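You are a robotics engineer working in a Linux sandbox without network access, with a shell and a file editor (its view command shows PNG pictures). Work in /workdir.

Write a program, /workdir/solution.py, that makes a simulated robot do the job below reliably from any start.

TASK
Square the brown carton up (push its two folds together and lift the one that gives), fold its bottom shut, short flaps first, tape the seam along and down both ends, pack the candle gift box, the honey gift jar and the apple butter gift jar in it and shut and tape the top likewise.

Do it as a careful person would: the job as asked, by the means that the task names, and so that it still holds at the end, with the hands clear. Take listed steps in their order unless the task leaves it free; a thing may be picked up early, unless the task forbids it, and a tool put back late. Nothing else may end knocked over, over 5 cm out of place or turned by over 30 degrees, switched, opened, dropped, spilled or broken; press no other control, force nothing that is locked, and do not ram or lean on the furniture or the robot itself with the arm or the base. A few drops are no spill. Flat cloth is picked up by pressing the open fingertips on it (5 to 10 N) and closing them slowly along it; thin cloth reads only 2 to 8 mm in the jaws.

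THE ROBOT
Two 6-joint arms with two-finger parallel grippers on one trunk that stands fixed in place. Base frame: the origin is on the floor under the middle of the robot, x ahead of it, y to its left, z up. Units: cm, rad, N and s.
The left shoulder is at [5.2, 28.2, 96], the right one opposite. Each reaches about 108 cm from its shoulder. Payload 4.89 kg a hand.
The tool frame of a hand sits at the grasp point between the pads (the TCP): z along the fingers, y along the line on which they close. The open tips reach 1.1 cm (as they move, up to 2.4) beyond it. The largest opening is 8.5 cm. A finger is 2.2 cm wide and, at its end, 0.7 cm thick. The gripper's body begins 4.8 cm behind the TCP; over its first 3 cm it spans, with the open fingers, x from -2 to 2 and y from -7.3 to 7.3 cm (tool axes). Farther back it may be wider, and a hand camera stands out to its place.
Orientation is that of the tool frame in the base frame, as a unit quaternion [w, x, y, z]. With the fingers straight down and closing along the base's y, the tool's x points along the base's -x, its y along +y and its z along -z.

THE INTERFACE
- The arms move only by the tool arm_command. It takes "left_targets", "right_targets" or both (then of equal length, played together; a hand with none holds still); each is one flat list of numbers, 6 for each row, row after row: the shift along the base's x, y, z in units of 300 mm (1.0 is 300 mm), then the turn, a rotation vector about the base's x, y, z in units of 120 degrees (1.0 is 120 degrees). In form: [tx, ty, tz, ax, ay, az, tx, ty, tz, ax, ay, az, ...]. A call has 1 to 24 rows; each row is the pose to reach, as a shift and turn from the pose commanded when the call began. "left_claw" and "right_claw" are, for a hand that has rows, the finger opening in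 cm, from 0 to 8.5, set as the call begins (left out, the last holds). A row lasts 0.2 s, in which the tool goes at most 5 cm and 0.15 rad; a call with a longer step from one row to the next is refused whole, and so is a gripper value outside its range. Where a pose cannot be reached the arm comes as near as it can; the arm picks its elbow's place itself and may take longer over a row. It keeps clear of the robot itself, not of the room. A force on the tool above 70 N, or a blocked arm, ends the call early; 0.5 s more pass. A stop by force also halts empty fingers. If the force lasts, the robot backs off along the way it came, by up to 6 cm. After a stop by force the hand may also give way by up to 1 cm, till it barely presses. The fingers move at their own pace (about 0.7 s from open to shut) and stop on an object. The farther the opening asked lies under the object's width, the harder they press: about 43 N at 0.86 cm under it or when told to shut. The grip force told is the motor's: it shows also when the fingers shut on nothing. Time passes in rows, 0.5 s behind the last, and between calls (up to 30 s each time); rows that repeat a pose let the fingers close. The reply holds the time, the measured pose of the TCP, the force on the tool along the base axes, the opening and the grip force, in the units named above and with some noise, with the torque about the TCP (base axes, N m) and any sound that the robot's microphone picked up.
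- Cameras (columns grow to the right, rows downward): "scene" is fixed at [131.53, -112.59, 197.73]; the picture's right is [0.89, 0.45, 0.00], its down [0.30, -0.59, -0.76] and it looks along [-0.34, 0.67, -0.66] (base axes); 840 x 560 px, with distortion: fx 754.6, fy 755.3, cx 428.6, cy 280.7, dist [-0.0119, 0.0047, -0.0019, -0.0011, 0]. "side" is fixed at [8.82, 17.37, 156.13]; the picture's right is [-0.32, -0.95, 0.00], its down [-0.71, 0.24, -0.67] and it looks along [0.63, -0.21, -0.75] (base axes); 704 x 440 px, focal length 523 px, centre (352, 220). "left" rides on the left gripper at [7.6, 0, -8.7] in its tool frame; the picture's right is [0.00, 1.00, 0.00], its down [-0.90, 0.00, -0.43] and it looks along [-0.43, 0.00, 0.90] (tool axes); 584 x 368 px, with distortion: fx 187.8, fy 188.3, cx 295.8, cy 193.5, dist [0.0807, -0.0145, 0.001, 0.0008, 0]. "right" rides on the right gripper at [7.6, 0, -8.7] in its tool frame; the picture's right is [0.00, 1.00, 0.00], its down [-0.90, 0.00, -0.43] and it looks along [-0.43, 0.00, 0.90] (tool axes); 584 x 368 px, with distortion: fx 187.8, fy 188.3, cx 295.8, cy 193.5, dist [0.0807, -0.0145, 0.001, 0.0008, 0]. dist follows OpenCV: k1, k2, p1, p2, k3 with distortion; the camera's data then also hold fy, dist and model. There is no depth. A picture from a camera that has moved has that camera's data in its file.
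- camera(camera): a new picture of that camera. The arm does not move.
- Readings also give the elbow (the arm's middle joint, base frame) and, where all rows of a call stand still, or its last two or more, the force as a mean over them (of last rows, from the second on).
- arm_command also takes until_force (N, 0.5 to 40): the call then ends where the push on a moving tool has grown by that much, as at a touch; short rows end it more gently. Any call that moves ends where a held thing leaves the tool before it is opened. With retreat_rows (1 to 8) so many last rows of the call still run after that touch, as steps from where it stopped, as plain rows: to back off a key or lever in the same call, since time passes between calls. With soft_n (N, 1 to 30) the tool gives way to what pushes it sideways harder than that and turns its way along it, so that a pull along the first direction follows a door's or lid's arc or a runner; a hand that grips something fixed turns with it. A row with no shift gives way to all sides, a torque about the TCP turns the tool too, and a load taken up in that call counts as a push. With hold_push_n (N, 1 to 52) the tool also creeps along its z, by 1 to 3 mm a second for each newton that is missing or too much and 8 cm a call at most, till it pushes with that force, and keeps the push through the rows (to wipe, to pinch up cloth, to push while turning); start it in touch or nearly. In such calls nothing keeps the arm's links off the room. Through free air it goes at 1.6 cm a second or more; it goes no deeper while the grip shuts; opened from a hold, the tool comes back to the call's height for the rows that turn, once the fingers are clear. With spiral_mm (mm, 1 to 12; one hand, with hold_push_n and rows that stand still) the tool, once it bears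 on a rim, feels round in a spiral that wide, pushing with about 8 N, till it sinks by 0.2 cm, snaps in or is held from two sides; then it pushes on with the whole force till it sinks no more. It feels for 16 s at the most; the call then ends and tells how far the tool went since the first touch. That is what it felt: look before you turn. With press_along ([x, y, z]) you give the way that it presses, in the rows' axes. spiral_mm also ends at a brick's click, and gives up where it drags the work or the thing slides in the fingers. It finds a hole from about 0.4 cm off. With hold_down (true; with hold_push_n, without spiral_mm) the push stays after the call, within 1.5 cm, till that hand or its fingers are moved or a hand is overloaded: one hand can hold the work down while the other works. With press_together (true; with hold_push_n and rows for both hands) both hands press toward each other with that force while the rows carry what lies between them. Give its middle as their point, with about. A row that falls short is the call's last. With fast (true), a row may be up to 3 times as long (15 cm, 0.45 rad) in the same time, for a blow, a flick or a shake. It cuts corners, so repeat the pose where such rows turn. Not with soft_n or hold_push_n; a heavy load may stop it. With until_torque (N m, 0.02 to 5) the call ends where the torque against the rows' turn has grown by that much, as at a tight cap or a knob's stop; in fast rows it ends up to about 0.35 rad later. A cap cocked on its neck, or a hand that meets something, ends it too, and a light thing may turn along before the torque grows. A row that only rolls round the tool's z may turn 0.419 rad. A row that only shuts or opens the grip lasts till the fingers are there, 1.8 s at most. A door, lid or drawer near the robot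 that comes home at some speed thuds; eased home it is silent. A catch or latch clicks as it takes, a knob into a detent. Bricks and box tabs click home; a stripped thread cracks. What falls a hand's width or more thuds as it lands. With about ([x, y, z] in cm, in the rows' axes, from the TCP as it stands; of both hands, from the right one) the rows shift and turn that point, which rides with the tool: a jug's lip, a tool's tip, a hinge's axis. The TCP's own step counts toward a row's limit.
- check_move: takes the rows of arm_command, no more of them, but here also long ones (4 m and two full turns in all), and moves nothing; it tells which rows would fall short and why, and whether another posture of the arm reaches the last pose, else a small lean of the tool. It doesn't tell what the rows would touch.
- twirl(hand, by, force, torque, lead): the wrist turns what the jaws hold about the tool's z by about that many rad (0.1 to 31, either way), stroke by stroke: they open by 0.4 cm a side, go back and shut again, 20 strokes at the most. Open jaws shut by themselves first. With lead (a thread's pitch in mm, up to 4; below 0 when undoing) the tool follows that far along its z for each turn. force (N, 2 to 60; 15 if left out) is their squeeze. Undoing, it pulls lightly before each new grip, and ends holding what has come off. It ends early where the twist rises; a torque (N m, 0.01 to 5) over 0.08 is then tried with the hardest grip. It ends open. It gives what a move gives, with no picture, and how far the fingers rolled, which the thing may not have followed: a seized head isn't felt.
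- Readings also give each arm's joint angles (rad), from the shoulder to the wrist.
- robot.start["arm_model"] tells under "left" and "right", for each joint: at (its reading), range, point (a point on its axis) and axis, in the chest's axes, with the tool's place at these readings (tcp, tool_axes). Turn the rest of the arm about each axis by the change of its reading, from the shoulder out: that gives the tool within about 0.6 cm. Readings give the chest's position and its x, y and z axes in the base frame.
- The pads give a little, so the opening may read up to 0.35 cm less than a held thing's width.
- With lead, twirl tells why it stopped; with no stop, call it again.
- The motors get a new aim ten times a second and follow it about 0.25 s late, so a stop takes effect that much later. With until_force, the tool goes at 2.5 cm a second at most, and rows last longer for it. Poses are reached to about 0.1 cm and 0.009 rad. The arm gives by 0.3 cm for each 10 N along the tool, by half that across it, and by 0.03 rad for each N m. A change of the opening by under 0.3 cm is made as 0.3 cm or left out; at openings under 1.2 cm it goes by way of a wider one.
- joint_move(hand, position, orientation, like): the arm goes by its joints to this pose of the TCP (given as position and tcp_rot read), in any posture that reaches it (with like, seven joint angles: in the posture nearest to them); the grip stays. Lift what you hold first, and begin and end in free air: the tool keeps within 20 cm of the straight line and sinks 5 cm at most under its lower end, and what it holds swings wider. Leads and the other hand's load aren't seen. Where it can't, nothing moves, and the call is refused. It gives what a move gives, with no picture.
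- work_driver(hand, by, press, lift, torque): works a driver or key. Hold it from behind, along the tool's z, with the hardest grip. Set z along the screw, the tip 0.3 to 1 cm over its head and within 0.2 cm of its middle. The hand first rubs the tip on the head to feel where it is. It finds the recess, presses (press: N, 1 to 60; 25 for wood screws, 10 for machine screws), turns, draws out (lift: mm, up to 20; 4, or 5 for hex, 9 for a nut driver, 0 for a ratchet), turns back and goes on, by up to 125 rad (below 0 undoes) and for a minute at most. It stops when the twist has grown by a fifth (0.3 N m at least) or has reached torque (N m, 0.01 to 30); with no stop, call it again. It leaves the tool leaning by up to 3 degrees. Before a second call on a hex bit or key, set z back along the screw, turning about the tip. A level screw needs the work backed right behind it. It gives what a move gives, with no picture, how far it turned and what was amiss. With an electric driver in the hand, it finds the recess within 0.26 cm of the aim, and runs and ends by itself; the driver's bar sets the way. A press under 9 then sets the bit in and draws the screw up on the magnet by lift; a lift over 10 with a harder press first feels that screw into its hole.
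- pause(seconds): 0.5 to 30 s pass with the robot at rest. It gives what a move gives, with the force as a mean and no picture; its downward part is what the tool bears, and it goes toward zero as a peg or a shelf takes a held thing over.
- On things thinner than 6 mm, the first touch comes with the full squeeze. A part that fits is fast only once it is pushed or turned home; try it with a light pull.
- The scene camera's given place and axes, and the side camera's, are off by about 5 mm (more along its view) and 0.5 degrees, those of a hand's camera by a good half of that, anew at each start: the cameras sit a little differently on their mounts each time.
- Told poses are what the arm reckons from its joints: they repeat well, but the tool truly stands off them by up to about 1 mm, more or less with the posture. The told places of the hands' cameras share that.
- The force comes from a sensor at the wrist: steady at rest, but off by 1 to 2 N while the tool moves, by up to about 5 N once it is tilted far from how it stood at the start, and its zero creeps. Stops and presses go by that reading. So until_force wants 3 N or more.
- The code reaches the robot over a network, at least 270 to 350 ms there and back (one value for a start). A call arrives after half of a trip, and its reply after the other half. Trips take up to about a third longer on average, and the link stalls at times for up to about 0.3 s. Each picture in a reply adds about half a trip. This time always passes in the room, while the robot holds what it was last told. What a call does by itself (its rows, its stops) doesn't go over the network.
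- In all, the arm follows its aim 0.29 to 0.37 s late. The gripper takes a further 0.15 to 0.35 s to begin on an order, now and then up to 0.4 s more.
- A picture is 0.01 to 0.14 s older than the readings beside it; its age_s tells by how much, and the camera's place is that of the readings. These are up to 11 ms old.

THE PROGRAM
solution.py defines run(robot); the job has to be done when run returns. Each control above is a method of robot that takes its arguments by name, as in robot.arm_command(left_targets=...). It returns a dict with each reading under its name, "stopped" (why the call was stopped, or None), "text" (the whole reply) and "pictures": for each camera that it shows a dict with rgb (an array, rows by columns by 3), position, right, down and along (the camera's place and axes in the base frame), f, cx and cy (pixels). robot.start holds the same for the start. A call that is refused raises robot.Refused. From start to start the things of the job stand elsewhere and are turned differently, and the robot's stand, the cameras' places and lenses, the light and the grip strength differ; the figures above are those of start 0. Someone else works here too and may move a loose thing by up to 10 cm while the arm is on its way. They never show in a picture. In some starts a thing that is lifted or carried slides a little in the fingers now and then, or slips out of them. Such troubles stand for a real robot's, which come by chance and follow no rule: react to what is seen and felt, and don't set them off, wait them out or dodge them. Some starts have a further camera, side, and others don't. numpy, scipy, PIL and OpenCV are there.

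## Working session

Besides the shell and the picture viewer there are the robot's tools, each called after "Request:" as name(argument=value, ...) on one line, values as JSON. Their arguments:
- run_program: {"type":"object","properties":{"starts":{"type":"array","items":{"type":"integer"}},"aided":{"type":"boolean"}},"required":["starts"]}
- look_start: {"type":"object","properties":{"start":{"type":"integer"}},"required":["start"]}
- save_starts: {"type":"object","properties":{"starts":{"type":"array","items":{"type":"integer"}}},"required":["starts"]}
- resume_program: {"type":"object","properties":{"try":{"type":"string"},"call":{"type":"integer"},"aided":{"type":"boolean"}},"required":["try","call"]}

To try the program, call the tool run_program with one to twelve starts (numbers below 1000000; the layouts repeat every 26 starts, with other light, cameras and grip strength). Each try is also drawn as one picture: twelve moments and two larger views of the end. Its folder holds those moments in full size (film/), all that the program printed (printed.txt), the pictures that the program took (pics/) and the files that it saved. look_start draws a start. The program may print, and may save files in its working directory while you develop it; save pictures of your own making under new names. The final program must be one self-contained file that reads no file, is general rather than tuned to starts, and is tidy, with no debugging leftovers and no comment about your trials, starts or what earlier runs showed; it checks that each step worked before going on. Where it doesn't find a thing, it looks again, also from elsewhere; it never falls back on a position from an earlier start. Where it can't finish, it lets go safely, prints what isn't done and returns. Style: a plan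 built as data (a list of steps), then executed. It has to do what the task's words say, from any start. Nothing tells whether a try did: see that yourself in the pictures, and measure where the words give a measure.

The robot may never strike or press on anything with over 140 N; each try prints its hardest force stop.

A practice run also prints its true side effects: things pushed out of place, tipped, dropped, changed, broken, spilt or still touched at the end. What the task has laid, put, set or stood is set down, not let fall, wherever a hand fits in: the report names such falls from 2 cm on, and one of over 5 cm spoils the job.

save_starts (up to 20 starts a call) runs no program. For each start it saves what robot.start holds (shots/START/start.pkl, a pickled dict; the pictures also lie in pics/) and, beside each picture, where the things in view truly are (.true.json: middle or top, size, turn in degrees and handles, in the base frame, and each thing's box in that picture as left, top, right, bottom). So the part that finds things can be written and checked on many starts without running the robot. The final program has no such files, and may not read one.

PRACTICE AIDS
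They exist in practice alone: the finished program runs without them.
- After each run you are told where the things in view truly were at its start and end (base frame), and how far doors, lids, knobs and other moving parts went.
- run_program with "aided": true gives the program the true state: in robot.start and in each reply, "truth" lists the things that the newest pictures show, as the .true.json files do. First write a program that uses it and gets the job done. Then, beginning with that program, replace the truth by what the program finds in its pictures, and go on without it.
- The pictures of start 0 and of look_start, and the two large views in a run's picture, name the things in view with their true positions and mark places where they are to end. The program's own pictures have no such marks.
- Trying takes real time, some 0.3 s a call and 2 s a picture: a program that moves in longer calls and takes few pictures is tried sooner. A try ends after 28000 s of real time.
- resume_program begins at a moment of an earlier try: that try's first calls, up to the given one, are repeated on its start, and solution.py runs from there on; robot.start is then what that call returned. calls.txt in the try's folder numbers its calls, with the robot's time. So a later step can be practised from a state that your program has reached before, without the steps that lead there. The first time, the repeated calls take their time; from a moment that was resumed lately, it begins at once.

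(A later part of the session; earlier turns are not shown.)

Request:
run_program(starts=[234,235,236,237,238,239,240,241,242,243,244,245])

```text
start 234: the program ran to its end; ended at 1212 s after 456 calls; force stops 0; side effects: none; picture: runs/121_start234/film.png
truly, at the start (base frame, cm): brown carton middle [76.7, -4.6, 74.2], turned -45.0 degrees; candle gift box middle [64.0, 22.7, 75.6], turned 66.0 degrees; brown carton inside top [73.2, -8.1, 81.8], turned -45.0 degrees; honey gift jar middle [59.3, -0.3, 77.0], turned 151.0 degrees; apple butter gift jar middle [46.3, 17.0, 77.0], turned 174.0 degrees; brown carton left bottom flap middle [67.9, -8.5, 74.8], turned to 0.0 degrees (shut 90.0, open 0.0); brown carton front bottom flap middle [70.1, -11.2, 74.2], turned to 0.0 degrees (shut 90.0, open 0.0); brown carton left wall middle [74.2, -2.1, 74.8], turned to 2.0 degrees (shut 90.0, open 0.0); brown carton back bottom flap middle [80.7, -21.8, 75.1], turned to 0.0 degrees (shut 90.0, open 0.0); brown carton left top flap middle [80.6, 4.2, 74.8], turned to 0.0 degrees (shut 90.0, open 0.0); brown carton right bottom flap middle [83.4, -24.0, 74.4], turned to -0.0 degrees (shut 90.0, open 0.0)
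truly, at the end (base frame, cm): brown carton middle [71.7, -2.4, 79.7], turned -48.0 degrees; candle gift box middle [70.2, -11.9, 76.3], turned 43.0 degrees; brown carton inside top [65.9, -7.5, 74.8], turned -48.0 degrees; honey gift jar middle [68.5, -4.8, 77.4], turned -147.0 degrees; apple butter gift jar middle [63.4, -9.2, 77.4], turned 55.0 degrees; brown carton back top flap middle [63.2, -10.3, 85.3], turned to 90.3 degrees (shut 90.0, open 0.0); brown carton right top flap middle [70.9, -13.1, 84.8], turned to 91.9 degrees (shut 90.0, open 0.0); brown carton back wall middle [60.4, -12.8, 79.7], turned to 91.1 degrees (shut 90.0, open 0.0); brown carton right wall middle [73.5, -15.9, 79.7], turned to 88.9 degrees (shut 90.0, open 0.0)
truly, parts that move: brown carton left bottom flap turns from 90 (shut) to 0 (open) degrees: 0 at the start, 0 to 149.2 on the way, 89.7 at the end; brown carton front bottom flap turns from 90 (shut) to 0 (open) degrees: 0 at the start, 0 to 90.4 on the way, 90 at the end; brown carton left wall turns from 90 (shut) to 0 (open) degrees: 2 at the start, 2 to 133.7 on the way, 88.9 at the end; brown carton back bottom flap turns from 90 (shut) to 0 (open) degrees: 0 at the start, 0 to 90.4 on the way, 90 at the end; brown carton left top flap turns from 90 (shut) to 0 (open) degrees: 0 at the start, 0 to 147.1 on the way, 90.4 at the end; brown carton right bottom flap turns from 90 (shut) to 0 (open) degrees: -0 at the start, -0.1 to 151.3 on the way, 89.7 at the end; brown carton right wall turns from 90 (shut) to 0 (open) degrees: 2 at the start, 2 to 133.7 on the way, 88.9 at the end; brown carton back wall turns from 90 (shut) to 0 (open) degrees: 178 at the start, 46.3 to 178 on the way, 91.1 at the end
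The carton is packed and taped.

start 235: the program ran to its end; ended at 1312 s after 504 calls; force stops 0; side effects: none; picture: runs/121_start235/film.png
truly, at the start (base frame, cm): brown carton middle [83.2, -16.5, 74.2], turned -55.0 degrees; candle gift box middle [78.0, 6.9, 75.6], turned 0.0 degrees; brown carton inside top [79.1, -19.4, 81.8], turned -55.0 degrees; honey gift jar middle [52.8, -12.4, 77.0], turned 55.0 degrees; apple butter gift jar middle [55.9, 9.8, 77.0], turned -60.0 degrees; brown carton left bottom flap middle [73.8, -18.8, 74.8], turned to 0.0 degrees (shut 90.0, open 0.0); brown carton front bottom flap middle [75.5, -21.9, 74.2], turned to 0.0 degrees (shut 90.0, open 0.0); brown carton back bottom flap middle [84.2, -34.2, 75.1], turned to 0.0 degrees (shut 90.0, open 0.0); brown carton left wall middle [81.2, -13.6, 74.8], turned to 2.0 degrees (shut 90.0, open 0.0)
truly, at the end (base frame, cm): brown carton middle [69.8, -6.2, 79.7], turned -49.0 degrees; candle gift box middle [67.5, -16.3, 76.3], turned 42.0 degrees; brown carton inside top [64.0, -11.3, 74.8], turned -49.0 degrees; honey gift jar middle [65.9, -9.2, 77.4], turned 136.0 degrees; apple butter gift jar middle [61.4, -12.9, 77.4], turned 180.0 degrees; brown carton back top flap middle [61.3, -14.0, 85.3], turned to 90.3 degrees (shut 90.0, open 0.0); brown carton right top flap middle [68.9, -17.0, 84.9], turned to 90.9 degrees (shut 90.0, open 0.0); brown carton back wall middle [58.4, -16.5, 79.7], turned to 91.2 degrees (shut 90.0, open 0.0); brown carton right wall middle [71.4, -19.8, 79.7], turned to 88.8 degrees (shut 90.0, open 0.0); brown carton front top flap middle [66.9, -8.7, 85.3], turned to 90.3 degrees (shut 90.0, open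 0.0); brown carton left top flap middle [59.3, -5.8, 84.9], turned to 90.5 degrees (shut 90.0, open 0.0); brown carton right bottom flap middle [68.9, -17.0, 74.5], turned to 89.7 degrees (shut 90.0, open 0.0); brown carton back bottom flap middle [61.3, -14.0, 74.2], turned to 90.0 degrees (shut 90.0, open 0.0)
truly, parts that move: brown carton left bottom flap turns from 90 (shut) to 0 (open) degrees: 0 at the start, 0 to 155.2 on the way, 91.3 at the end; brown carton front bottom flap turns from 90 (shut) to 0 (open) degrees: 0 at the start, 0 to 90.5 on the way, 90 at the end; brown carton back bottom flap turns from 90 (shut) to 0 (open) degrees: 0 at the start, 0 to 90.4 on the way, 90 at the end; brown carton left wall turns from 90 (shut) to 0 (open) degrees: 2 at the start, 2 to 133.8 on the way, 88.8 at the end; brown carton right bottom flap turns from 90 (shut) to 0 (open) degrees: -0 at the start, -0 to 145.3 on the way, 89.7 at the end; brown carton right wall turns from 90 (shut) to 0 (open) degrees: 2 at the start, 2 to 133.8 on the way, 88.8 at the end; brown carton back wall turns from 90 (shut) to 0 (open) degrees: 178 at the start, 46.2 to 178 on the way, 91.2 at the end; brown carton right top flap turns from 90 (shut) to 0 (open) degrees: -0 at the start, -0 to 149.8 on the way, 90.9 at the end
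pack the candle gift box: the candle gift box has slipped from the left hand
The carton is packed and taped.

start 236: the program ran to its end; ended at 1468 s after 562 calls; force stops 0; side effects: none; picture: runs/121_start236/film.png
truly, at the start (base frame, cm): brown carton middle [79.5, -13.8, 74.2], turned -35.0 degrees; candle gift box middle [69.3, 11.3, 75.6], turned 137.0 degrees; brown carton inside top [76.6, -17.8, 81.8], turned -35.0 degrees; honey gift jar middle [56.4, -12.6, 77.0], turned 9.0 degrees; apple butter gift jar middle [65.1, 0.4, 77.0], turned -51.0 degrees; brown carton left bottom flap middle [71.4, -19.1, 74.8], turned to 0.0 degrees (shut 90.0, open 0.0); brown carton front bottom flap middle [74.0, -21.4, 74.2], turned to 0.0 degrees (shut 90.0, open 0.0); brown carton left wall middle [76.6, -11.7, 74.8], turned to 2.0 degrees (shut 90.0, open 0.0); brown carton back bottom flap middle [86.3, -30.1, 75.1], turned to 0.0 degrees (shut 90.0, open 0.0); brown carton right bottom flap middle [89.3, -31.8, 74.4], turned to -0.0 degrees (shut 90.0, open 0.0); brown carton left top flap middle [81.8, -4.4, 74.8], turned to 0.0 degrees (shut 90.0, open 0.0); brown carton back wall middle [91.7, -22.4, 75.1], turned to 178.0 degrees (shut 90.0, open 0.0)
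truly, at the end (base frame, cm): brown carton middle [70.7, -4.0, 79.7], turned -47.0 degrees; candle gift box middle [69.2, -13.5, 76.3], turned 44.0 degrees; brown carton inside top [65.1, -9.3, 74.8], turned -47.0 degrees; honey gift jar middle [67.3, -6.4, 77.4], turned 95.0 degrees; apple butter gift jar middle [61.7, -11.7, 77.4], turned -162.0 degrees; brown carton back top flap middle [62.4, -12.1, 85.3], turned to 90.3 degrees (shut 90.0, open 0.0); brown carton right top flap middle [70.1, -14.8, 84.9], turned to 90.3 degrees (shut 90.0, open 0.0); brown carton back wall middle [59.6, -14.7, 79.7], turned to 91.0 degrees (shut 90.0, open 0.0); brown carton right wall middle [72.8, -17.5, 79.7], turned to 89.0 degrees (shut 90.0, open 0.0); brown carton front top flap middle [67.9, -6.6, 85.3], turned to 90.3 degrees (shut 90.0, open 0.0); brown carton left top flap middle [60.2, -3.9, 84.8], turned to 91.0 degrees (shut 90.0, open 0.0)
truly, parts that move: brown carton left bottom flap turns from 90 (shut) to 0 (open) degrees: 0 at the start, 0 to 147.9 on the way, 89.7 at the end; brown carton front bottom flap turns from 90 (shut) to 0 (open) degrees: 0 at the start, 0 to 90.4 on the way, 90 at the end; brown carton left wall turns from 90 (shut) to 0 (open) degrees: 2 at the start, 2 to 133.5 on the way, 89 at the end; brown carton back bottom flap turns from 90 (shut) to 0 (open) degrees: 0 at the start, 0 to 90.5 on the way, 90 at the end; brown carton right bottom flap turns from 90 (shut) to 0 (open) degrees: -0 at the start, -0.1 to 154.4 on the way, 89.7 at the end; brown carton left top flap turns from 90 (shut) to 0 (open) degrees: 0 at the start, 0 to 150 on the way, 91 at the end; brown carton back wall turns from 90 (shut) to 0 (open) degrees: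 178 at the start, 46.5 to 178 on the way, 91 at the end; brown carton right wall turns from 90 (shut) to 0 (open) degrees: 2 at the start, 2 to 133.5 on the way, 89 at the end
pack the apple butter gift jar: the apple butter gift jar has slipped from the left hand
tape the top: the tape gun has slid too far in the fingers
The carton is packed and taped.

start 237: the program ran to its end; ended at 1236 s after 483 calls; force stops 0; side effects: none; picture: runs/121_start237/film.png
truly, at the start (base frame, cm): brown carton middle [86.4, -9.2, 74.2], turned -108.0 degrees; candle gift box middle [68.0, 12.2, 75.6], turned -175.0 degrees; brown carton inside top [81.7, -7.7, 81.8], turned -108.0 degrees; honey gift jar middle [62.3, -10.5, 77.0], turned 165.0 degrees; apple butter gift jar middle [47.4, 0.1, 77.0], turned -125.0 degrees; brown carton right bottom flap middle [72.0, -23.9, 74.4], turned to -0.0 degrees (shut 90.0, open 0.0); brown carton back bottom flap middle [72.7, -20.5, 75.1], turned to 0.0 degrees (shut 90.0, open 0.0); brown carton left bottom flap middle [79.0, -3.0, 74.8], turned to 0.0 degrees (shut 90.0, open 0.0); brown carton right wall middle [80.5, -26.8, 74.4], turned to 2.0 degrees (shut 90.0, open 0.0); brown carton back wall middle [81.6, -23.4, 75.1], turned to 178.0 degrees (shut 90.0, open 0.0); brown carton front bottom flap middle [77.5, -6.3, 74.2], turned to 0.0 degrees (shut 90.0, open 0.0); brown carton left wall middle [87.5, -5.9, 74.8], turned to 2.0 degrees (shut 90.0, open 0.0); brown carton right top flap middle [89.1, -29.6, 74.4], turned to -0.0 degrees (shut 90.0, open 0.0); brown carton back top flap middle [90.6, -26.4, 75.1], turned to 0.0 degrees (shut 90.0, open 0.0)
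truly, at the end (base frame, cm): brown carton middle [71.0, -3.7, 79.7], turned -47.0 degrees; honey gift jar middle [68.0, -5.7, 77.4], turned -111.0 degrees; apple butter gift jar middle [62.6, -10.9, 77.4], turned 139.0 degrees; brown carton back top flap middle [62.7, -11.7, 85.3], turned to 90.3 degrees (shut 90.0, open 0.0); brown carton right top flap middle [70.5, -14.4, 84.9], turned to 90.7 degrees (shut 90.0, open 0.0); brown carton back wall middle [59.9, -14.3, 79.7], turned to 90.6 degrees (shut 90.0, open 0.0); brown carton right wall middle [73.2, -17.1, 79.7], turned to 89.4 degrees (shut 90.0, open 0.0); brown carton front top flap middle [68.2, -6.3, 85.3], turned to 90.3 degrees (shut 90.0, open 0.0)
truly, parts that move: brown carton right bottom flap turns from 90 (shut) to 0 (open) degrees: -0 at the start, -0 to 146.4 on the way, 89.7 at the end; brown carton back bottom flap turns from 90 (shut) to 0 (open) degrees: 0 at the start, 0 to 90.4 on the way, 90 at the end; brown carton left bottom flap turns from 90 (shut) to 0 (open) degrees: 0 at the start, 0 to 153.1 on the way, 90.2 at the end; brown carton right wall turns from 90 (shut) to 0 (open) degrees: 2 at the start, 2 to 133.8 on the way, 89.4 at the end; brown carton back wall turns from 90 (shut) to 0 (open) degrees: 178 at the start, 46.2 to 178 on the way, 90.6 at the end; brown carton front bottom flap turns from 90 (shut) to 0 (open) degrees: 0 at the start, 0 to 90.5 on the way, 90 at the end; brown carton left wall turns from 90 (shut) to 0 (open) degrees: 2 at the start, 2 to 133.8 on the way, 89.4 at the end; brown carton right top flap turns from 90 (shut) to 0 (open) degrees: -0 at the start, -0 to 149.5 on the way, 90.7 at the end
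clear the way: the apple butter gift jar is no longer under the hand
The carton is packed and taped.

start 238: the program ran to its end; ended at 1295 s after 535 calls; force stops 0; side effects: none; picture: runs/121_start238/film.png
truly, at the start (base frame, cm): brown carton middle [38.5, -50.5, 74.2], turned -88.0 degrees; candle gift box middle [45.9, -13.2, 75.6], turned -161.0 degrees; brown carton inside top [33.5, -50.7, 81.8], turned -88.0 degrees; honey gift jar middle [47.9, -29.1, 77.0], turned 128.0 degrees; apple butter gift jar middle [35.1, -27.9, 77.0], turned 146.0 degrees; brown carton back wall middle [39.0, -65.5, 75.1], turned to 178.0 degrees (shut 90.0, open 0.0); brown carton back top flap middle [48.4, -65.2, 75.1], turned to 0.0 degrees (shut 90.0, open 0.0); brown carton right wall middle [39.2, -69.0, 74.4], turned to 2.0 degrees (shut 90.0, open 0.0); brown carton right top flap middle [48.1, -68.7, 74.4], turned to -0.0 degrees (shut 90.0, open 0.0); brown carton back bottom flap middle [29.7, -65.9, 75.1], turned to 0.0 degrees (shut 90.0, open 0.0); brown carton right bottom flap middle [30.2, -69.4, 74.4], turned to -0.0 degrees (shut 90.0, open 0.0); brown carton front top flap middle [47.9, -50.2, 74.2], turned to 0.0 degrees (shut 90.0, open 0.0); brown carton left wall middle [38.4, -47.0, 74.8], turned to 2.0 degrees (shut 90.0, open 0.0); brown carton left top flap middle [47.4, -46.7, 74.8], turned to 0.0 degrees (shut 90.0, open 0.0); brown carton front bottom flap middle [29.1, -50.9, 74.2], turned to 0.0 degrees (shut 90.0, open 0.0); red tape gun middle [44.2, -86.0, 76.9], turned 7.0 degrees
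truly, at the end (base frame, cm): brown carton middle [45.6, -16.5, 87.1], turned -49.0 degrees; candle gift box middle [39.9, -103.9, 75.6], turned 119.0 degrees; brown carton inside top [51.3, -11.4, 92.1], turned -49.0 degrees; honey gift jar middle [82.0, -16.1, 77.0], turned 129.0 degrees; apple butter gift jar middle [74.2, -26.0, 77.0], turned 147.0 degrees; red tape gun middle [38.6, -85.6, 76.9], turned 3.0 degrees; brown carton left bottom flap middle [46.5, -5.7, 92.2], turned to 91.8 degrees (shut 90.0, open 0.0); brown carton left wall middle [43.9, -2.9, 87.1], turned to 90.8 degrees (shut 90.0, open 0.0); brown carton back bottom flap middle [54.1, -8.7, 92.7], turned to 90.4 degrees (shut 90.0, open 0.0); brown carton front bottom flap middle [48.4, -13.9, 92.7], turned to 90.4 degrees (shut 90.0, open 0.0); brown carton back wall middle [57.0, -6.2, 87.1], turned to 89.2 degrees (shut 90.0, open 0.0); brown carton left top flap middle [43.9, -2.9, 78.2], turned to -0.0 degrees (shut 90.0, open 0.0); brown carton right bottom flap middle [56.1, -16.9, 92.1], turned to 93.8 degrees (shut 90.0, open 0.0); brown carton back top flap middle [56.9, -6.2, 77.8], turned to 1.4 degrees (shut 90.0, open 0.0); brown carton front top flap middle [45.6, -16.4, 77.8], turned to 0.3 degrees (shut 90.0, open 0.0); brown carton right wall middle [58.6, -19.7, 87.1], turned to 90.8 degrees (shut 90.0, open 0.0)
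truly, parts that move: brown carton back wall turns from 90 (shut) to 0 (open) degrees: 178 at the start, 46.3 to 178 on the way, 89.2 at the end; brown carton back top flap turns from 90 (shut) to 0 (open) degrees: 0 at the start, -0.6 to 2.6 on the way, 1.4 at the end; brown carton right wall turns from 90 (shut) to 0 (open) degrees: 2 at the start, 2 to 133.7 on the way, 90.8 at the end; brown carton right top flap turns from 90 (shut) to 0 (open) degrees: -0 at the start, -0 to -0 on the way, -0 at the end; brown carton back bottom flap turns from 90 (shut) to 0 (open) degrees: 0 at the start, 0 to 90.5 on the way, 90.4 at the end; brown carton right bottom flap turns from 90 (shut) to 0 (open) degrees: -0 at the start, -0 to 154.7 on the way, 93.8 at the end; brown carton front top flap turns from 90 (shut) to 0 (open) degrees: 0 at the start, -0.8 to 1.5 on the way, 0.3 at the end; brown carton left wall turns from 90 (shut) to 0 (open) degrees: 2 at the start, 2 to 133.7 on the way, 90.8 at the end
tape the bottom: the tape does not run along the seam and down both ends
tape the bottom: the tape does not run along the seam and down both ends
tape the bottom: the tape does not run along the seam and down both ends
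tape the bottom: the carton has moved
tape the bottom: the carton has moved
Not done: tape the bottom; lay the carton on its side; stand it on its bottom; spread the long top flaps; pack the candle gift box; pack the honey gift jar; pack the apple butter gift jar; fold the short top flaps; fold the long top flaps; tape the top; leave the tape gun in order; take the hands away

start 239: the program ran to its end; ended at 1263 s after 462 calls; force stops 0; side effects: none; picture: runs/121_start239/film.png
truly, at the start (base frame, cm): brown carton middle [74.1, -10.1, 74.2], turned -44.0 degrees; candle gift box middle [66.8, 16.4, 75.6], turned -161.0 degrees; brown carton inside top [70.6, -13.6, 81.8], turned -44.0 degrees; honey gift jar middle [70.0, 31.6, 77.0], turned 102.0 degrees; apple butter gift jar middle [50.4, 12.0, 77.0], turned -52.0 degrees; brown carton left bottom flap middle [65.3, -14.1, 74.8], turned to 0.0 degrees (shut 90.0, open 0.0); brown carton front bottom flap middle [67.5, -16.8, 74.2], turned to 0.0 degrees (shut 90.0, open 0.0); brown carton left wall middle [71.6, -7.6, 74.8], turned to 2.0 degrees (shut 90.0, open 0.0); brown carton back bottom flap middle [78.2, -27.3, 75.1], turned to 0.0 degrees (shut 90.0, open 0.0); brown carton right bottom flap middle [81.0, -29.5, 74.4], turned to -0.0 degrees (shut 90.0, open 0.0); brown carton back wall middle [84.8, -20.6, 75.1], turned to 178.0 degrees (shut 90.0, open 0.0); brown carton left top flap middle [77.8, -1.2, 74.8], turned to 0.0 degrees (shut 90.0, open 0.0); brown carton right wall middle [87.3, -23.0, 74.4], turned to 2.0 degrees (shut 90.0, open 0.0); brown carton front top flap middle [80.6, -3.4, 74.2], turned to 0.0 degrees (shut 90.0, open 0.0); leaflet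 middle [105.5, 25.5, 87.3], turned -40.0 degrees; brown carton back top flap middle [91.3, -13.9, 75.1], turned to 0.0 degrees (shut 90.0, open 0.0)
truly, at the end (base frame, cm): brown carton middle [72.9, 0.1, 79.7], turned -48.0 degrees; candle gift box middle [71.1, -9.7, 76.3], turned -136.0 degrees; brown carton inside top [67.2, -5.0, 74.8], turned -48.0 degrees; honey gift jar middle [69.4, -2.8, 77.4], turned 145.0 degrees; apple butter gift jar middle [64.5, -7.2, 77.4], turned -169.0 degrees; brown carton back top flap middle [64.6, -7.8, 85.3], turned to 90.3 degrees (shut 90.0, open 0.0); brown carton right top flap middle [72.2, -10.7, 84.8], turned to 92.2 degrees (shut 90.0, open 0.0); brown carton back wall middle [61.7, -10.4, 79.7], turned to 91.3 degrees (shut 90.0, open 0.0); brown carton right wall middle [74.8, -13.4, 79.7], turned to 88.7 degrees (shut 90.0, open 0.0)
truly, parts that move: brown carton left bottom flap turns from 90 (shut) to 0 (open) degrees: 0 at the start, 0 to 147 on the way, 89.7 at the end; brown carton front bottom flap turns from 90 (shut) to 0 (open) degrees: 0 at the start, 0 to 90.4 on the way, 90 at the end; brown carton left wall turns from 90 (shut) to 0 (open) degrees: 2 at the start, 2 to 133.5 on the way, 88.7 at the end; brown carton back bottom flap turns from 90 (shut) to 0 (open) degrees: 0 at the start, 0 to 90.4 on the way, 90 at the end; brown carton right bottom flap turns from 90 (shut) to 0 (open) degrees: -0 at the start, -0 to 153.4 on the way, 89.7 at the end; brown carton back wall turns from 90 (shut) to 0 (open) degrees: 178 at the start, 46.5 to 178 on the way, 91.3 at the end; brown carton left top flap turns from 90 (shut) to 0 (open) degrees: 0 at the start, 0 to 147.5 on the way, 91 at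 the end; brown carton right wall turns from 90 (shut) to 0 (open) degrees: 2 at the start, 2 to 133.5 on the way, 88.7 at the end
The carton is packed and taped.

start 240: the program ran to its end; ended at 1544 s after 576 calls; force stops 0; side effects: none; picture: runs/121_start240/film.png
truly, at the start (base frame, cm): brown carton middle [79.3, -7.2, 74.2], turned 62.0 degrees; candle gift box middle [59.8, 24.4, 75.6], turned 75.0 degrees; brown carton inside top [83.7, -9.6, 81.8], turned 62.0 degrees; honey gift jar middle [61.4, 6.6, 77.0], turned 134.0 degrees; apple butter gift jar middle [52.7, 15.2, 77.0], turned -134.0 degrees; brown carton left top flap middle [69.7, -6.0, 74.8], turned to 0.0 degrees (shut 90.0, open 0.0); brown carton left wall middle [77.6, -10.3, 74.8], turned to 2.0 degrees (shut 90.0, open 0.0); brown carton front top flap middle [71.1, -2.7, 74.2], turned to 0.0 degrees (shut 90.0, open 0.0); brown carton left bottom flap middle [85.6, -14.6, 74.8], turned to 0.0 degrees (shut 90.0, open 0.0); brown carton front bottom flap middle [87.6, -11.7, 74.2], turned to 0.0 degrees (shut 90.0, open 0.0); brown carton back top flap middle [78.2, 10.5, 75.1], turned to 0.0 degrees (shut 90.0, open 0.0)
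truly, at the end (base frame, cm): brown carton middle [73.0, -0.4, 79.7], turned -48.0 degrees; candle gift box middle [71.4, -10.3, 76.3], turned 45.0 degrees; honey gift jar middle [69.2, -3.0, 77.4], turned -162.0 degrees; apple butter gift jar middle [64.3, -7.9, 77.4], turned 110.0 degrees; brown carton back top flap middle [64.9, -8.7, 85.3], turned to 90.3 degrees (shut 90.0, open 0.0); brown carton right top flap middle [72.4, -11.4, 84.9], turned to 90.1 degrees (shut 90.0, open 0.0); brown carton back wall middle [62.1, -11.3, 79.7], turned to 92.5 degrees (shut 90.0, open 0.0); brown carton right wall middle [75.1, -14.1, 79.7], turned to 87.5 degrees (shut 90.0, open 0.0)
truly, parts that move: brown carton left top flap turns from 90 (shut) to 0 (open) degrees: 0 at the start, 0 to 151.6 on the way, 92 at the end; brown carton left wall turns from 90 (shut) to 0 (open) degrees: 2 at the start, 2 to 134.1 on the way, 87.5 at the end; brown carton front top flap turns from 90 (shut) to 0 (open) degrees: 0 at the start, -80.6 to 90.3 on the way, 90.3 at the end; brown carton left bottom flap turns from 90 (shut) to 0 (open) degrees: 0 at the start, 0 to 151.1 on the way, 89.7 at the end; brown carton front bottom flap turns from 90 (shut) to 0 (open) degrees: 0 at the start, 0 to 90.4 on the way, 90 at the end; brown carton back top flap turns from 90 (shut) to 0 (open) degrees: 0 at the start, -79.4 to 90.3 on the way, 90.3 at the end; brown carton back wall turns from 90 (shut) to 0 (open) degrees: 178 at the start, 45.9 to 178 on the way, 92.5 at the end; brown carton back bottom flap turns from 90 (shut) to 0 (open) degrees: 0 at the start, 0 to 90.3 on the way, 90 at the end
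tape the bottom: the tape gun has slipped from the right hand
The carton is packed and taped.

start 241: the program ran to its end; ended at 1411 s after 559 calls; force stops 0; side effects: none; picture: runs/121_start241/film.png
truly, at the start (base frame, cm): brown carton middle [81.8, -18.4, 74.2], turned -38.0 degrees; candle gift box middle [78.0, 9.3, 75.6], turned 51.0 degrees; brown carton inside top [78.8, -22.4, 81.8], turned -38.0 degrees; honey gift jar middle [54.8, 8.7, 77.0], turned 113.0 degrees; apple butter gift jar middle [65.8, 1.8, 77.0], turned -21.0 degrees; brown carton left bottom flap middle [73.5, -23.4, 74.8], turned to 0.0 degrees (shut 90.0, open 0.0); brown carton front bottom flap middle [76.1, -25.9, 74.2], turned to 0.0 degrees (shut 90.0, open 0.0); brown carton left wall middle [79.0, -16.3, 74.8], turned to 2.0 degrees (shut 90.0, open 0.0)
truly, at the end (base frame, cm): brown carton middle [73.3, -0.5, 79.7], turned -46.0 degrees; candle gift box middle [71.9, -9.5, 76.3], turned -135.0 degrees; brown carton inside top [67.8, -5.8, 74.8], turned -46.0 degrees; honey gift jar middle [69.9, -2.7, 77.4], turned 177.0 degrees; apple butter gift jar middle [64.7, -7.8, 77.4], turned -135.0 degrees; brown carton back top flap middle [65.1, -8.5, 85.3], turned to 90.3 degrees (shut 90.0, open 0.0); brown carton back wall middle [62.3, -11.2, 79.7], turned to 90.4 degrees (shut 90.0, open 0.0); brown carton right top flap middle [72.9, -11.1, 84.9], turned to 90.0 degrees (shut 90.0, open 0.0); brown carton right wall middle [75.6, -13.9, 79.7], turned to 89.6 degrees (shut 90.0, open 0.0)
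truly, parts that move: brown carton left bottom flap turns from 90 (shut) to 0 (open) degrees: 0 at the start, 0 to 148.4 on the way, 89.7 at the end; brown carton front bottom flap turns from 90 (shut) to 0 (open) degrees: 0 at the start, 0 to 90.4 on the way, 90 at the end; brown carton left wall turns from 90 (shut) to 0 (open) degrees: 2 at the start, 2 to 134 on the way, 89.6 at the end; brown carton back bottom flap turns from 90 (shut) to 0 (open) degrees: 0 at the start, 0 to 90.4 on the way, 90 at the end; brown carton back wall turns from 90 (shut) to 0 (open) degrees: 178 at the start, 46 to 178 on the way, 90.4 at the end; brown carton right bottom flap turns from 90 (shut) to 0 (open) degrees: -0 at the start, -0.1 to 151.6 on the way, 89.7 at the end; brown carton right wall turns from 90 (shut) to 0 (open) degrees: 2 at the start, 2 to 134 on the way, 89.6 at the end; brown carton back top flap turns from 90 (shut) to 0 (open) degrees: 0 at the start, -78.9 to 90.4 on the way, 90.3 at the end
pack the apple butter gift jar: the apple butter gift jar has slipped from the left hand
tape the top: the tape gun has slid too far in the fingers
The carton is packed and taped.

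start 242: the program ran to its end; ended at 1161 s after 456 calls; force stops 0; side effects: none; picture: runs/121_start242/film.png
truly, at the start (base frame, cm): brown carton middle [76.7, -11.7, 74.2], turned -45.0 degrees; candle gift box middle [55.6, 14.8, 75.6], turned 95.0 degrees; brown carton inside top [73.2, -15.2, 81.8], turned -45.0 degrees; honey gift jar middle [52.5, -12.9, 77.0], turned -116.0 degrees; apple butter gift jar middle [49.5, 2.4, 77.0], turned 84.0 degrees; brown carton back bottom flap middle [80.7, -28.9, 75.1], turned to 0.0 degrees (shut 90.0, open 0.0); brown carton front bottom flap middle [70.1, -18.3, 74.2], turned to 0.0 degrees (shut 90.0, open 0.0); brown carton right bottom flap middle [83.4, -31.1, 74.4], turned to -0.0 degrees (shut 90.0, open 0.0); brown carton left bottom flap middle [67.9, -15.5, 74.8], turned to 0.0 degrees (shut 90.0, open 0.0); brown carton back wall middle [87.3, -22.3, 75.1], turned to 178.0 degrees (shut 90.0, open 0.0); brown carton left top flap middle [80.6, -2.8, 74.8], turned to 0.0 degrees (shut 90.0, open 0.0); brown carton left wall middle [74.2, -9.2, 74.8], turned to 2.0 degrees (shut 90.0, open 0.0); brown carton right wall middle [89.8, -24.8, 74.4], turned to 2.0 degrees (shut 90.0, open 0.0)
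truly, at the end (base frame, cm): brown carton middle [70.7, -4.4, 79.7], turned -47.0 degrees; candle gift box middle [69.4, -13.8, 76.3], turned -135.0 degrees; brown carton inside top [65.1, -9.7, 74.8], turned -47.0 degrees; honey gift jar middle [67.3, -6.8, 77.4], turned -32.0 degrees; apple butter gift jar middle [62.5, -11.4, 77.4], turned -32.0 degrees; brown carton back top flap middle [62.5, -12.6, 85.3], turned to 90.3 degrees (shut 90.0, open 0.0); brown carton right top flap middle [70.2, -15.2, 84.9], turned to 90.3 degrees (shut 90.0, open 0.0); brown carton back wall middle [59.7, -15.2, 79.7], turned to 91.1 degrees (shut 90.0, open 0.0); brown carton right wall middle [72.9, -17.9, 79.7], turned to 88.9 degrees (shut 90.0, open 0.0); brown carton front top flap middle [67.9, -7.1, 85.3], turned to 90.3 degrees (shut 90.0, open 0.0); brown carton left top flap middle [60.2, -4.4, 84.8], turned to 91.2 degrees (shut 90.0, open 0.0)
truly, parts that move: brown carton back bottom flap turns from 90 (shut) to 0 (open) degrees: 0 at the start, 0 to 90.5 on the way, 90 at the end; brown carton front bottom flap turns from 90 (shut) to 0 (open) degrees: 0 at the start, 0 to 90.4 on the way, 90 at the end; brown carton right bottom flap turns from 90 (shut) to 0 (open) degrees: -0 at the start, -0.1 to 154.4 on the way, 89.7 at the end; brown carton left bottom flap turns from 90 (shut) to 0 (open) degrees: 0 at the start, 0 to 145.1 on the way, 89.7 at the end; brown carton back wall turns from 90 (shut) to 0 (open) degrees: 178 at the start, 46.4 to 178 on the way, 91.1 at the end; brown carton left top flap turns from 90 (shut) to 0 (open) degrees: 0 at the start, 0 to 150.3 on the way, 91.2 at the end; brown carton left wall turns from 90 (shut) to 0 (open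) degrees: 2 at the start, 2 to 133.6 on the way, 88.9 at the end; brown carton right wall turns from 90 (shut) to 0 (open) degrees: 2 at the start, 2 to 133.6 on the way, 88.9 at the end
The carton is packed and taped.

start 243: the program ran to its end; ended at 1220 s after 472 calls; force stops 0; side effects: none; picture: runs/121_start243/film.png
truly, at the start (base frame, cm): brown carton middle [70.9, -8.2, 74.2], turned -29.0 degrees; candle gift box middle [86.1, 10.3, 75.6], turned -159.0 degrees; brown carton inside top [68.5, -12.6, 81.8], turned -29.0 degrees; honey gift jar middle [64.2, 12.8, 77.0], turned -163.0 degrees; apple butter gift jar middle [54.4, 17.3, 77.0], turned -157.0 degrees; brown carton left bottom flap middle [63.5, -14.4, 74.8], turned to 0.0 degrees (shut 90.0, open 0.0); brown carton left top flap middle [72.1, 1.4, 74.8], turned to 0.0 degrees (shut 90.0, open 0.0); brown carton front bottom flap middle [66.4, -16.5, 74.2], turned to 0.0 degrees (shut 90.0, open 0.0); brown carton front top flap middle [75.4, 0.0, 74.2], turned to 0.0 degrees (shut 90.0, open 0.0); brown carton left wall middle [67.8, -6.5, 74.8], turned to 2.0 degrees (shut 90.0, open 0.0); brown carton back bottom flap middle [79.5, -23.6, 75.1], turned to 0.0 degrees (shut 90.0, open 0.0); brown carton right bottom flap middle [82.8, -25.0, 74.4], turned to -0.0 degrees (shut 90.0, open 0.0)
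truly, at the end (base frame, cm): brown carton middle [71.7, -2.0, 79.7], turned -49.0 degrees; candle gift box middle [70.1, -11.7, 76.3], turned 42.0 degrees; brown carton inside top [65.9, -7.1, 74.8], turned -49.0 degrees; honey gift jar middle [68.2, -4.6, 77.4], turned -84.0 degrees; apple butter gift jar middle [63.2, -8.8, 77.4], turned 84.0 degrees; brown carton back top flap middle [63.3, -10.0, 85.3], turned to 90.3 degrees (shut 90.0, open 0.0); brown carton right top flap middle [70.8, -12.9, 84.9], turned to 90.7 degrees (shut 90.0, open 0.0); brown carton back wall middle [60.4, -12.4, 79.7], turned to 92.0 degrees (shut 90.0, open 0.0); brown carton right wall middle [73.4, -15.7, 79.7], turned to 88.0 degrees (shut 90.0, open 0.0)
truly, parts that move: brown carton left bottom flap turns from 90 (shut) to 0 (open) degrees: 0 at the start, 0 to 146.1 on the way, 89.7 at the end; brown carton left top flap turns from 90 (shut) to 0 (open) degrees: 0 at the start, 0 to 150.9 on the way, 91.5 at the end; brown carton front bottom flap turns from 90 (shut) to 0 (open) degrees: 0 at the start, 0 to 90.4 on the way, 90 at the end; brown carton front top flap turns from 90 (shut) to 0 (open) degrees: 0 at the start, -81.2 to 90.4 on the way, 90.3 at the end; brown carton left wall turns from 90 (shut) to 0 (open) degrees: 2 at the start, 2 to 133.5 on the way, 88 at the end; brown carton back bottom flap turns from 90 (shut) to 0 (open) degrees: 0 at the start, 0 to 90.4 on the way, 90 at the end; brown carton right bottom flap turns from 90 (shut) to 0 (open) degrees: -0 at the start, -0.1 to 155.2 on the way, 89.7 at the end; brown carton right wall turns from 90 (shut) to 0 (open) degrees: 2 at the start, 2 to 133.5 on the way, 88 at the end
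The carton is packed and taped.

start 244: the program ran to its end; ended at 1277 s after 476 calls; force stops 0; side effects: none; picture: runs/121_start244/film.png
truly, at the start (base frame, cm): brown carton middle [79.6, -11.6, 74.2], turned -73.0 degrees; candle gift box middle [67.3, 4.6, 75.6], turned -43.0 degrees; brown carton inside top [74.8, -13.1, 81.8], turned -73.0 degrees; honey gift jar middle [75.3, 9.3, 77.0], turned -157.0 degrees; apple butter gift jar middle [52.2, 2.6, 77.0], turned -158.0 degrees; brown carton back bottom flap middle [75.1, -28.7, 75.1], turned to 0.0 degrees (shut 90.0, open 0.0); brown carton right bottom flap middle [76.5, -31.9, 74.4], turned to -0.0 degrees (shut 90.0, open 0.0); brown carton back wall middle [84.1, -25.9, 75.1], turned to 178.0 degrees (shut 90.0, open 0.0); brown carton front bottom flap middle [70.6, -14.4, 74.2], turned to 0.0 degrees (shut 90.0, open 0.0); brown carton right wall middle [85.1, -29.3, 74.4], turned to 2.0 degrees (shut 90.0, open 0.0); brown carton left bottom flap middle [69.9, -10.9, 74.8], turned to 0.0 degrees (shut 90.0, open 0.0); brown carton left wall middle [78.5, -8.2, 74.8], turned to 2.0 degrees (shut 90.0, open 0.0); brown carton back top flap middle [93.0, -23.1, 75.1], turned to 0.0 degrees (shut 90.0, open 0.0); brown carton right top flap middle [93.7, -26.5, 74.4], turned to -0.0 degrees (shut 90.0, open 0.0); brown carton front top flap middle [88.5, -8.8, 74.2], turned to 0.0 degrees (shut 90.0, open 0.0); brown carton left top flap middle [87.1, -5.5, 74.8], turned to 0.0 degrees (shut 90.0, open 0.0)
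truly, at the end (base frame, cm): brown carton middle [70.8, -4.4, 79.7], turned -46.0 degrees; candle gift box middle [69.2, -14.1, 76.3], turned -135.0 degrees; brown carton inside top [65.3, -9.7, 74.8], turned -46.0 degrees; honey gift jar middle [67.2, -7.2, 77.4], turned -154.0 degrees; apple butter gift jar middle [62.6, -11.6, 77.4], turned 87.0 degrees; brown carton back top flap middle [62.6, -12.5, 85.3], turned to 90.3 degrees (shut 90.0, open 0.0); brown carton right top flap middle [70.4, -15.2, 84.9], turned to 90.8 degrees (shut 90.0, open 0.0); brown carton back wall middle [59.9, -15.2, 79.7], turned to 91.0 degrees (shut 90.0, open 0.0); brown carton right wall middle [73.1, -17.9, 79.7], turned to 89.0 degrees (shut 90.0, open 0.0); brown carton front top flap middle [68.1, -7.0, 85.3], turned to 90.3 degrees (shut 90.0, open 0.0); brown carton left top flap middle [60.3, -4.4, 84.9], turned to 90.5 degrees (shut 90.0, open 0.0)
truly, parts that move: brown carton back bottom flap turns from 90 (shut) to 0 (open) degrees: 0 at the start, 0 to 90.4 on the way, 90 at the end; brown carton right bottom flap turns from 90 (shut) to 0 (open) degrees: -0 at the start, -0 to 148.3 on the way, 89.7 at the end; brown carton back wall turns from 90 (shut) to 0 (open) degrees: 178 at the start, 45.7 to 178 on the way, 91 at the end; brown carton front bottom flap turns from 90 (shut) to 0 (open) degrees: 0 at the start, 0 to 90.4 on the way, 90 at the end; brown carton right wall turns from 90 (shut) to 0 (open) degrees: 2 at the start, 2 to 134.3 on the way, 89 at the end; brown carton left bottom flap turns from 90 (shut) to 0 (open) degrees: 0 at the start, 0 to 151.5 on the way, 89.7 at the end; brown carton left wall turns from 90 (shut) to 0 (open) degrees: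 2 at the start, 2 to 134.3 on the way, 89 at the end; brown carton back top flap turns from 90 (shut) to 0 (open) degrees: 0 at the start, -79.4 to 90.4 on the way, 90.3 at the end
The carton is packed and taped.

start 245: the program ran to its end; ended at 1160 s after 438 calls; force stops 0; side effects: none; picture: runs/121_start245/film.png
truly, at the start (base frame, cm): brown carton middle [76.7, -12.5, 74.2], turned -37.0 degrees; candle gift box middle [59.9, 10.0, 75.6], turned -35.0 degrees; brown carton inside top [73.7, -16.4, 81.8], turned -37.0 degrees; honey gift jar middle [64.0, 26.8, 77.0], turned 2.0 degrees; apple butter gift jar middle [49.7, -5.1, 77.0], turned 83.0 degrees; brown carton left bottom flap middle [68.5, -17.5, 74.8], turned to 0.0 degrees (shut 90.0, open 0.0); brown carton front bottom flap middle [71.1, -19.9, 74.2], turned to 0.0 degrees (shut 90.0, open 0.0); brown carton left wall middle [73.9, -10.3, 74.8], turned to 2.0 degrees (shut 90.0, open 0.0); brown carton back bottom flap middle [83.0, -29.0, 75.1], turned to 0.0 degrees (shut 90.0, open 0.0)
truly, at the end (base frame, cm): brown carton middle [71.5, -3.0, 79.7], turned -48.0 degrees; candle gift box middle [70.1, -12.7, 76.3], turned 44.0 degrees; brown carton inside top [65.8, -8.2, 74.8], turned -48.0 degrees; honey gift jar middle [68.1, -5.5, 77.4], turned 44.0 degrees; apple butter gift jar middle [63.4, -9.8, 77.4], turned -14.0 degrees; brown carton back top flap middle [63.3, -11.1, 85.3], turned to 90.3 degrees (shut 90.0, open 0.0); brown carton right top flap middle [70.9, -13.9, 84.9], turned to 90.5 degrees (shut 90.0, open 0.0); brown carton back wall middle [60.5, -13.7, 79.7], turned to 91.9 degrees (shut 90.0, open 0.0); brown carton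 right wall middle [73.5, -16.6, 79.7], turned to 88.1 degrees (shut 90.0, open 0.0)
truly, parts that move: brown carton left bottom flap turns from 90 (shut) to 0 (open) degrees: 0 at the start, 0 to 151.5 on the way, 89.7 at the end; brown carton front bottom flap turns from 90 (shut) to 0 (open) degrees: 0 at the start, 0 to 90.4 on the way, 90 at the end; brown carton left wall turns from 90 (shut) to 0 (open) degrees: 2 at the start, 2 to 134 on the way, 88.1 at the end; brown carton back bottom flap turns from 90 (shut) to 0 (open) degrees: 0 at the start, 0 to 90.4 on the way, 90 at the end; brown carton right bottom flap turns from 90 (shut) to 0 (open) degrees: -0 at the start, -0.1 to 148.7 on the way, 89.7 at the end; brown carton right wall turns from 90 (shut) to 0 (open) degrees: 2 at the start, 2 to 134 on the way, 88.1 at the end; brown carton back wall turns from 90 (shut) to 0 (open) degrees: 178 at the start, 46 to 178 on the way, 91.9 at the end; brown carton back top flap turns from 90 (shut) to 0 (open) degrees: 0 at the start, -80.9 to 90.3 on the way, 90.3 at the end
The carton is packed and taped.
```

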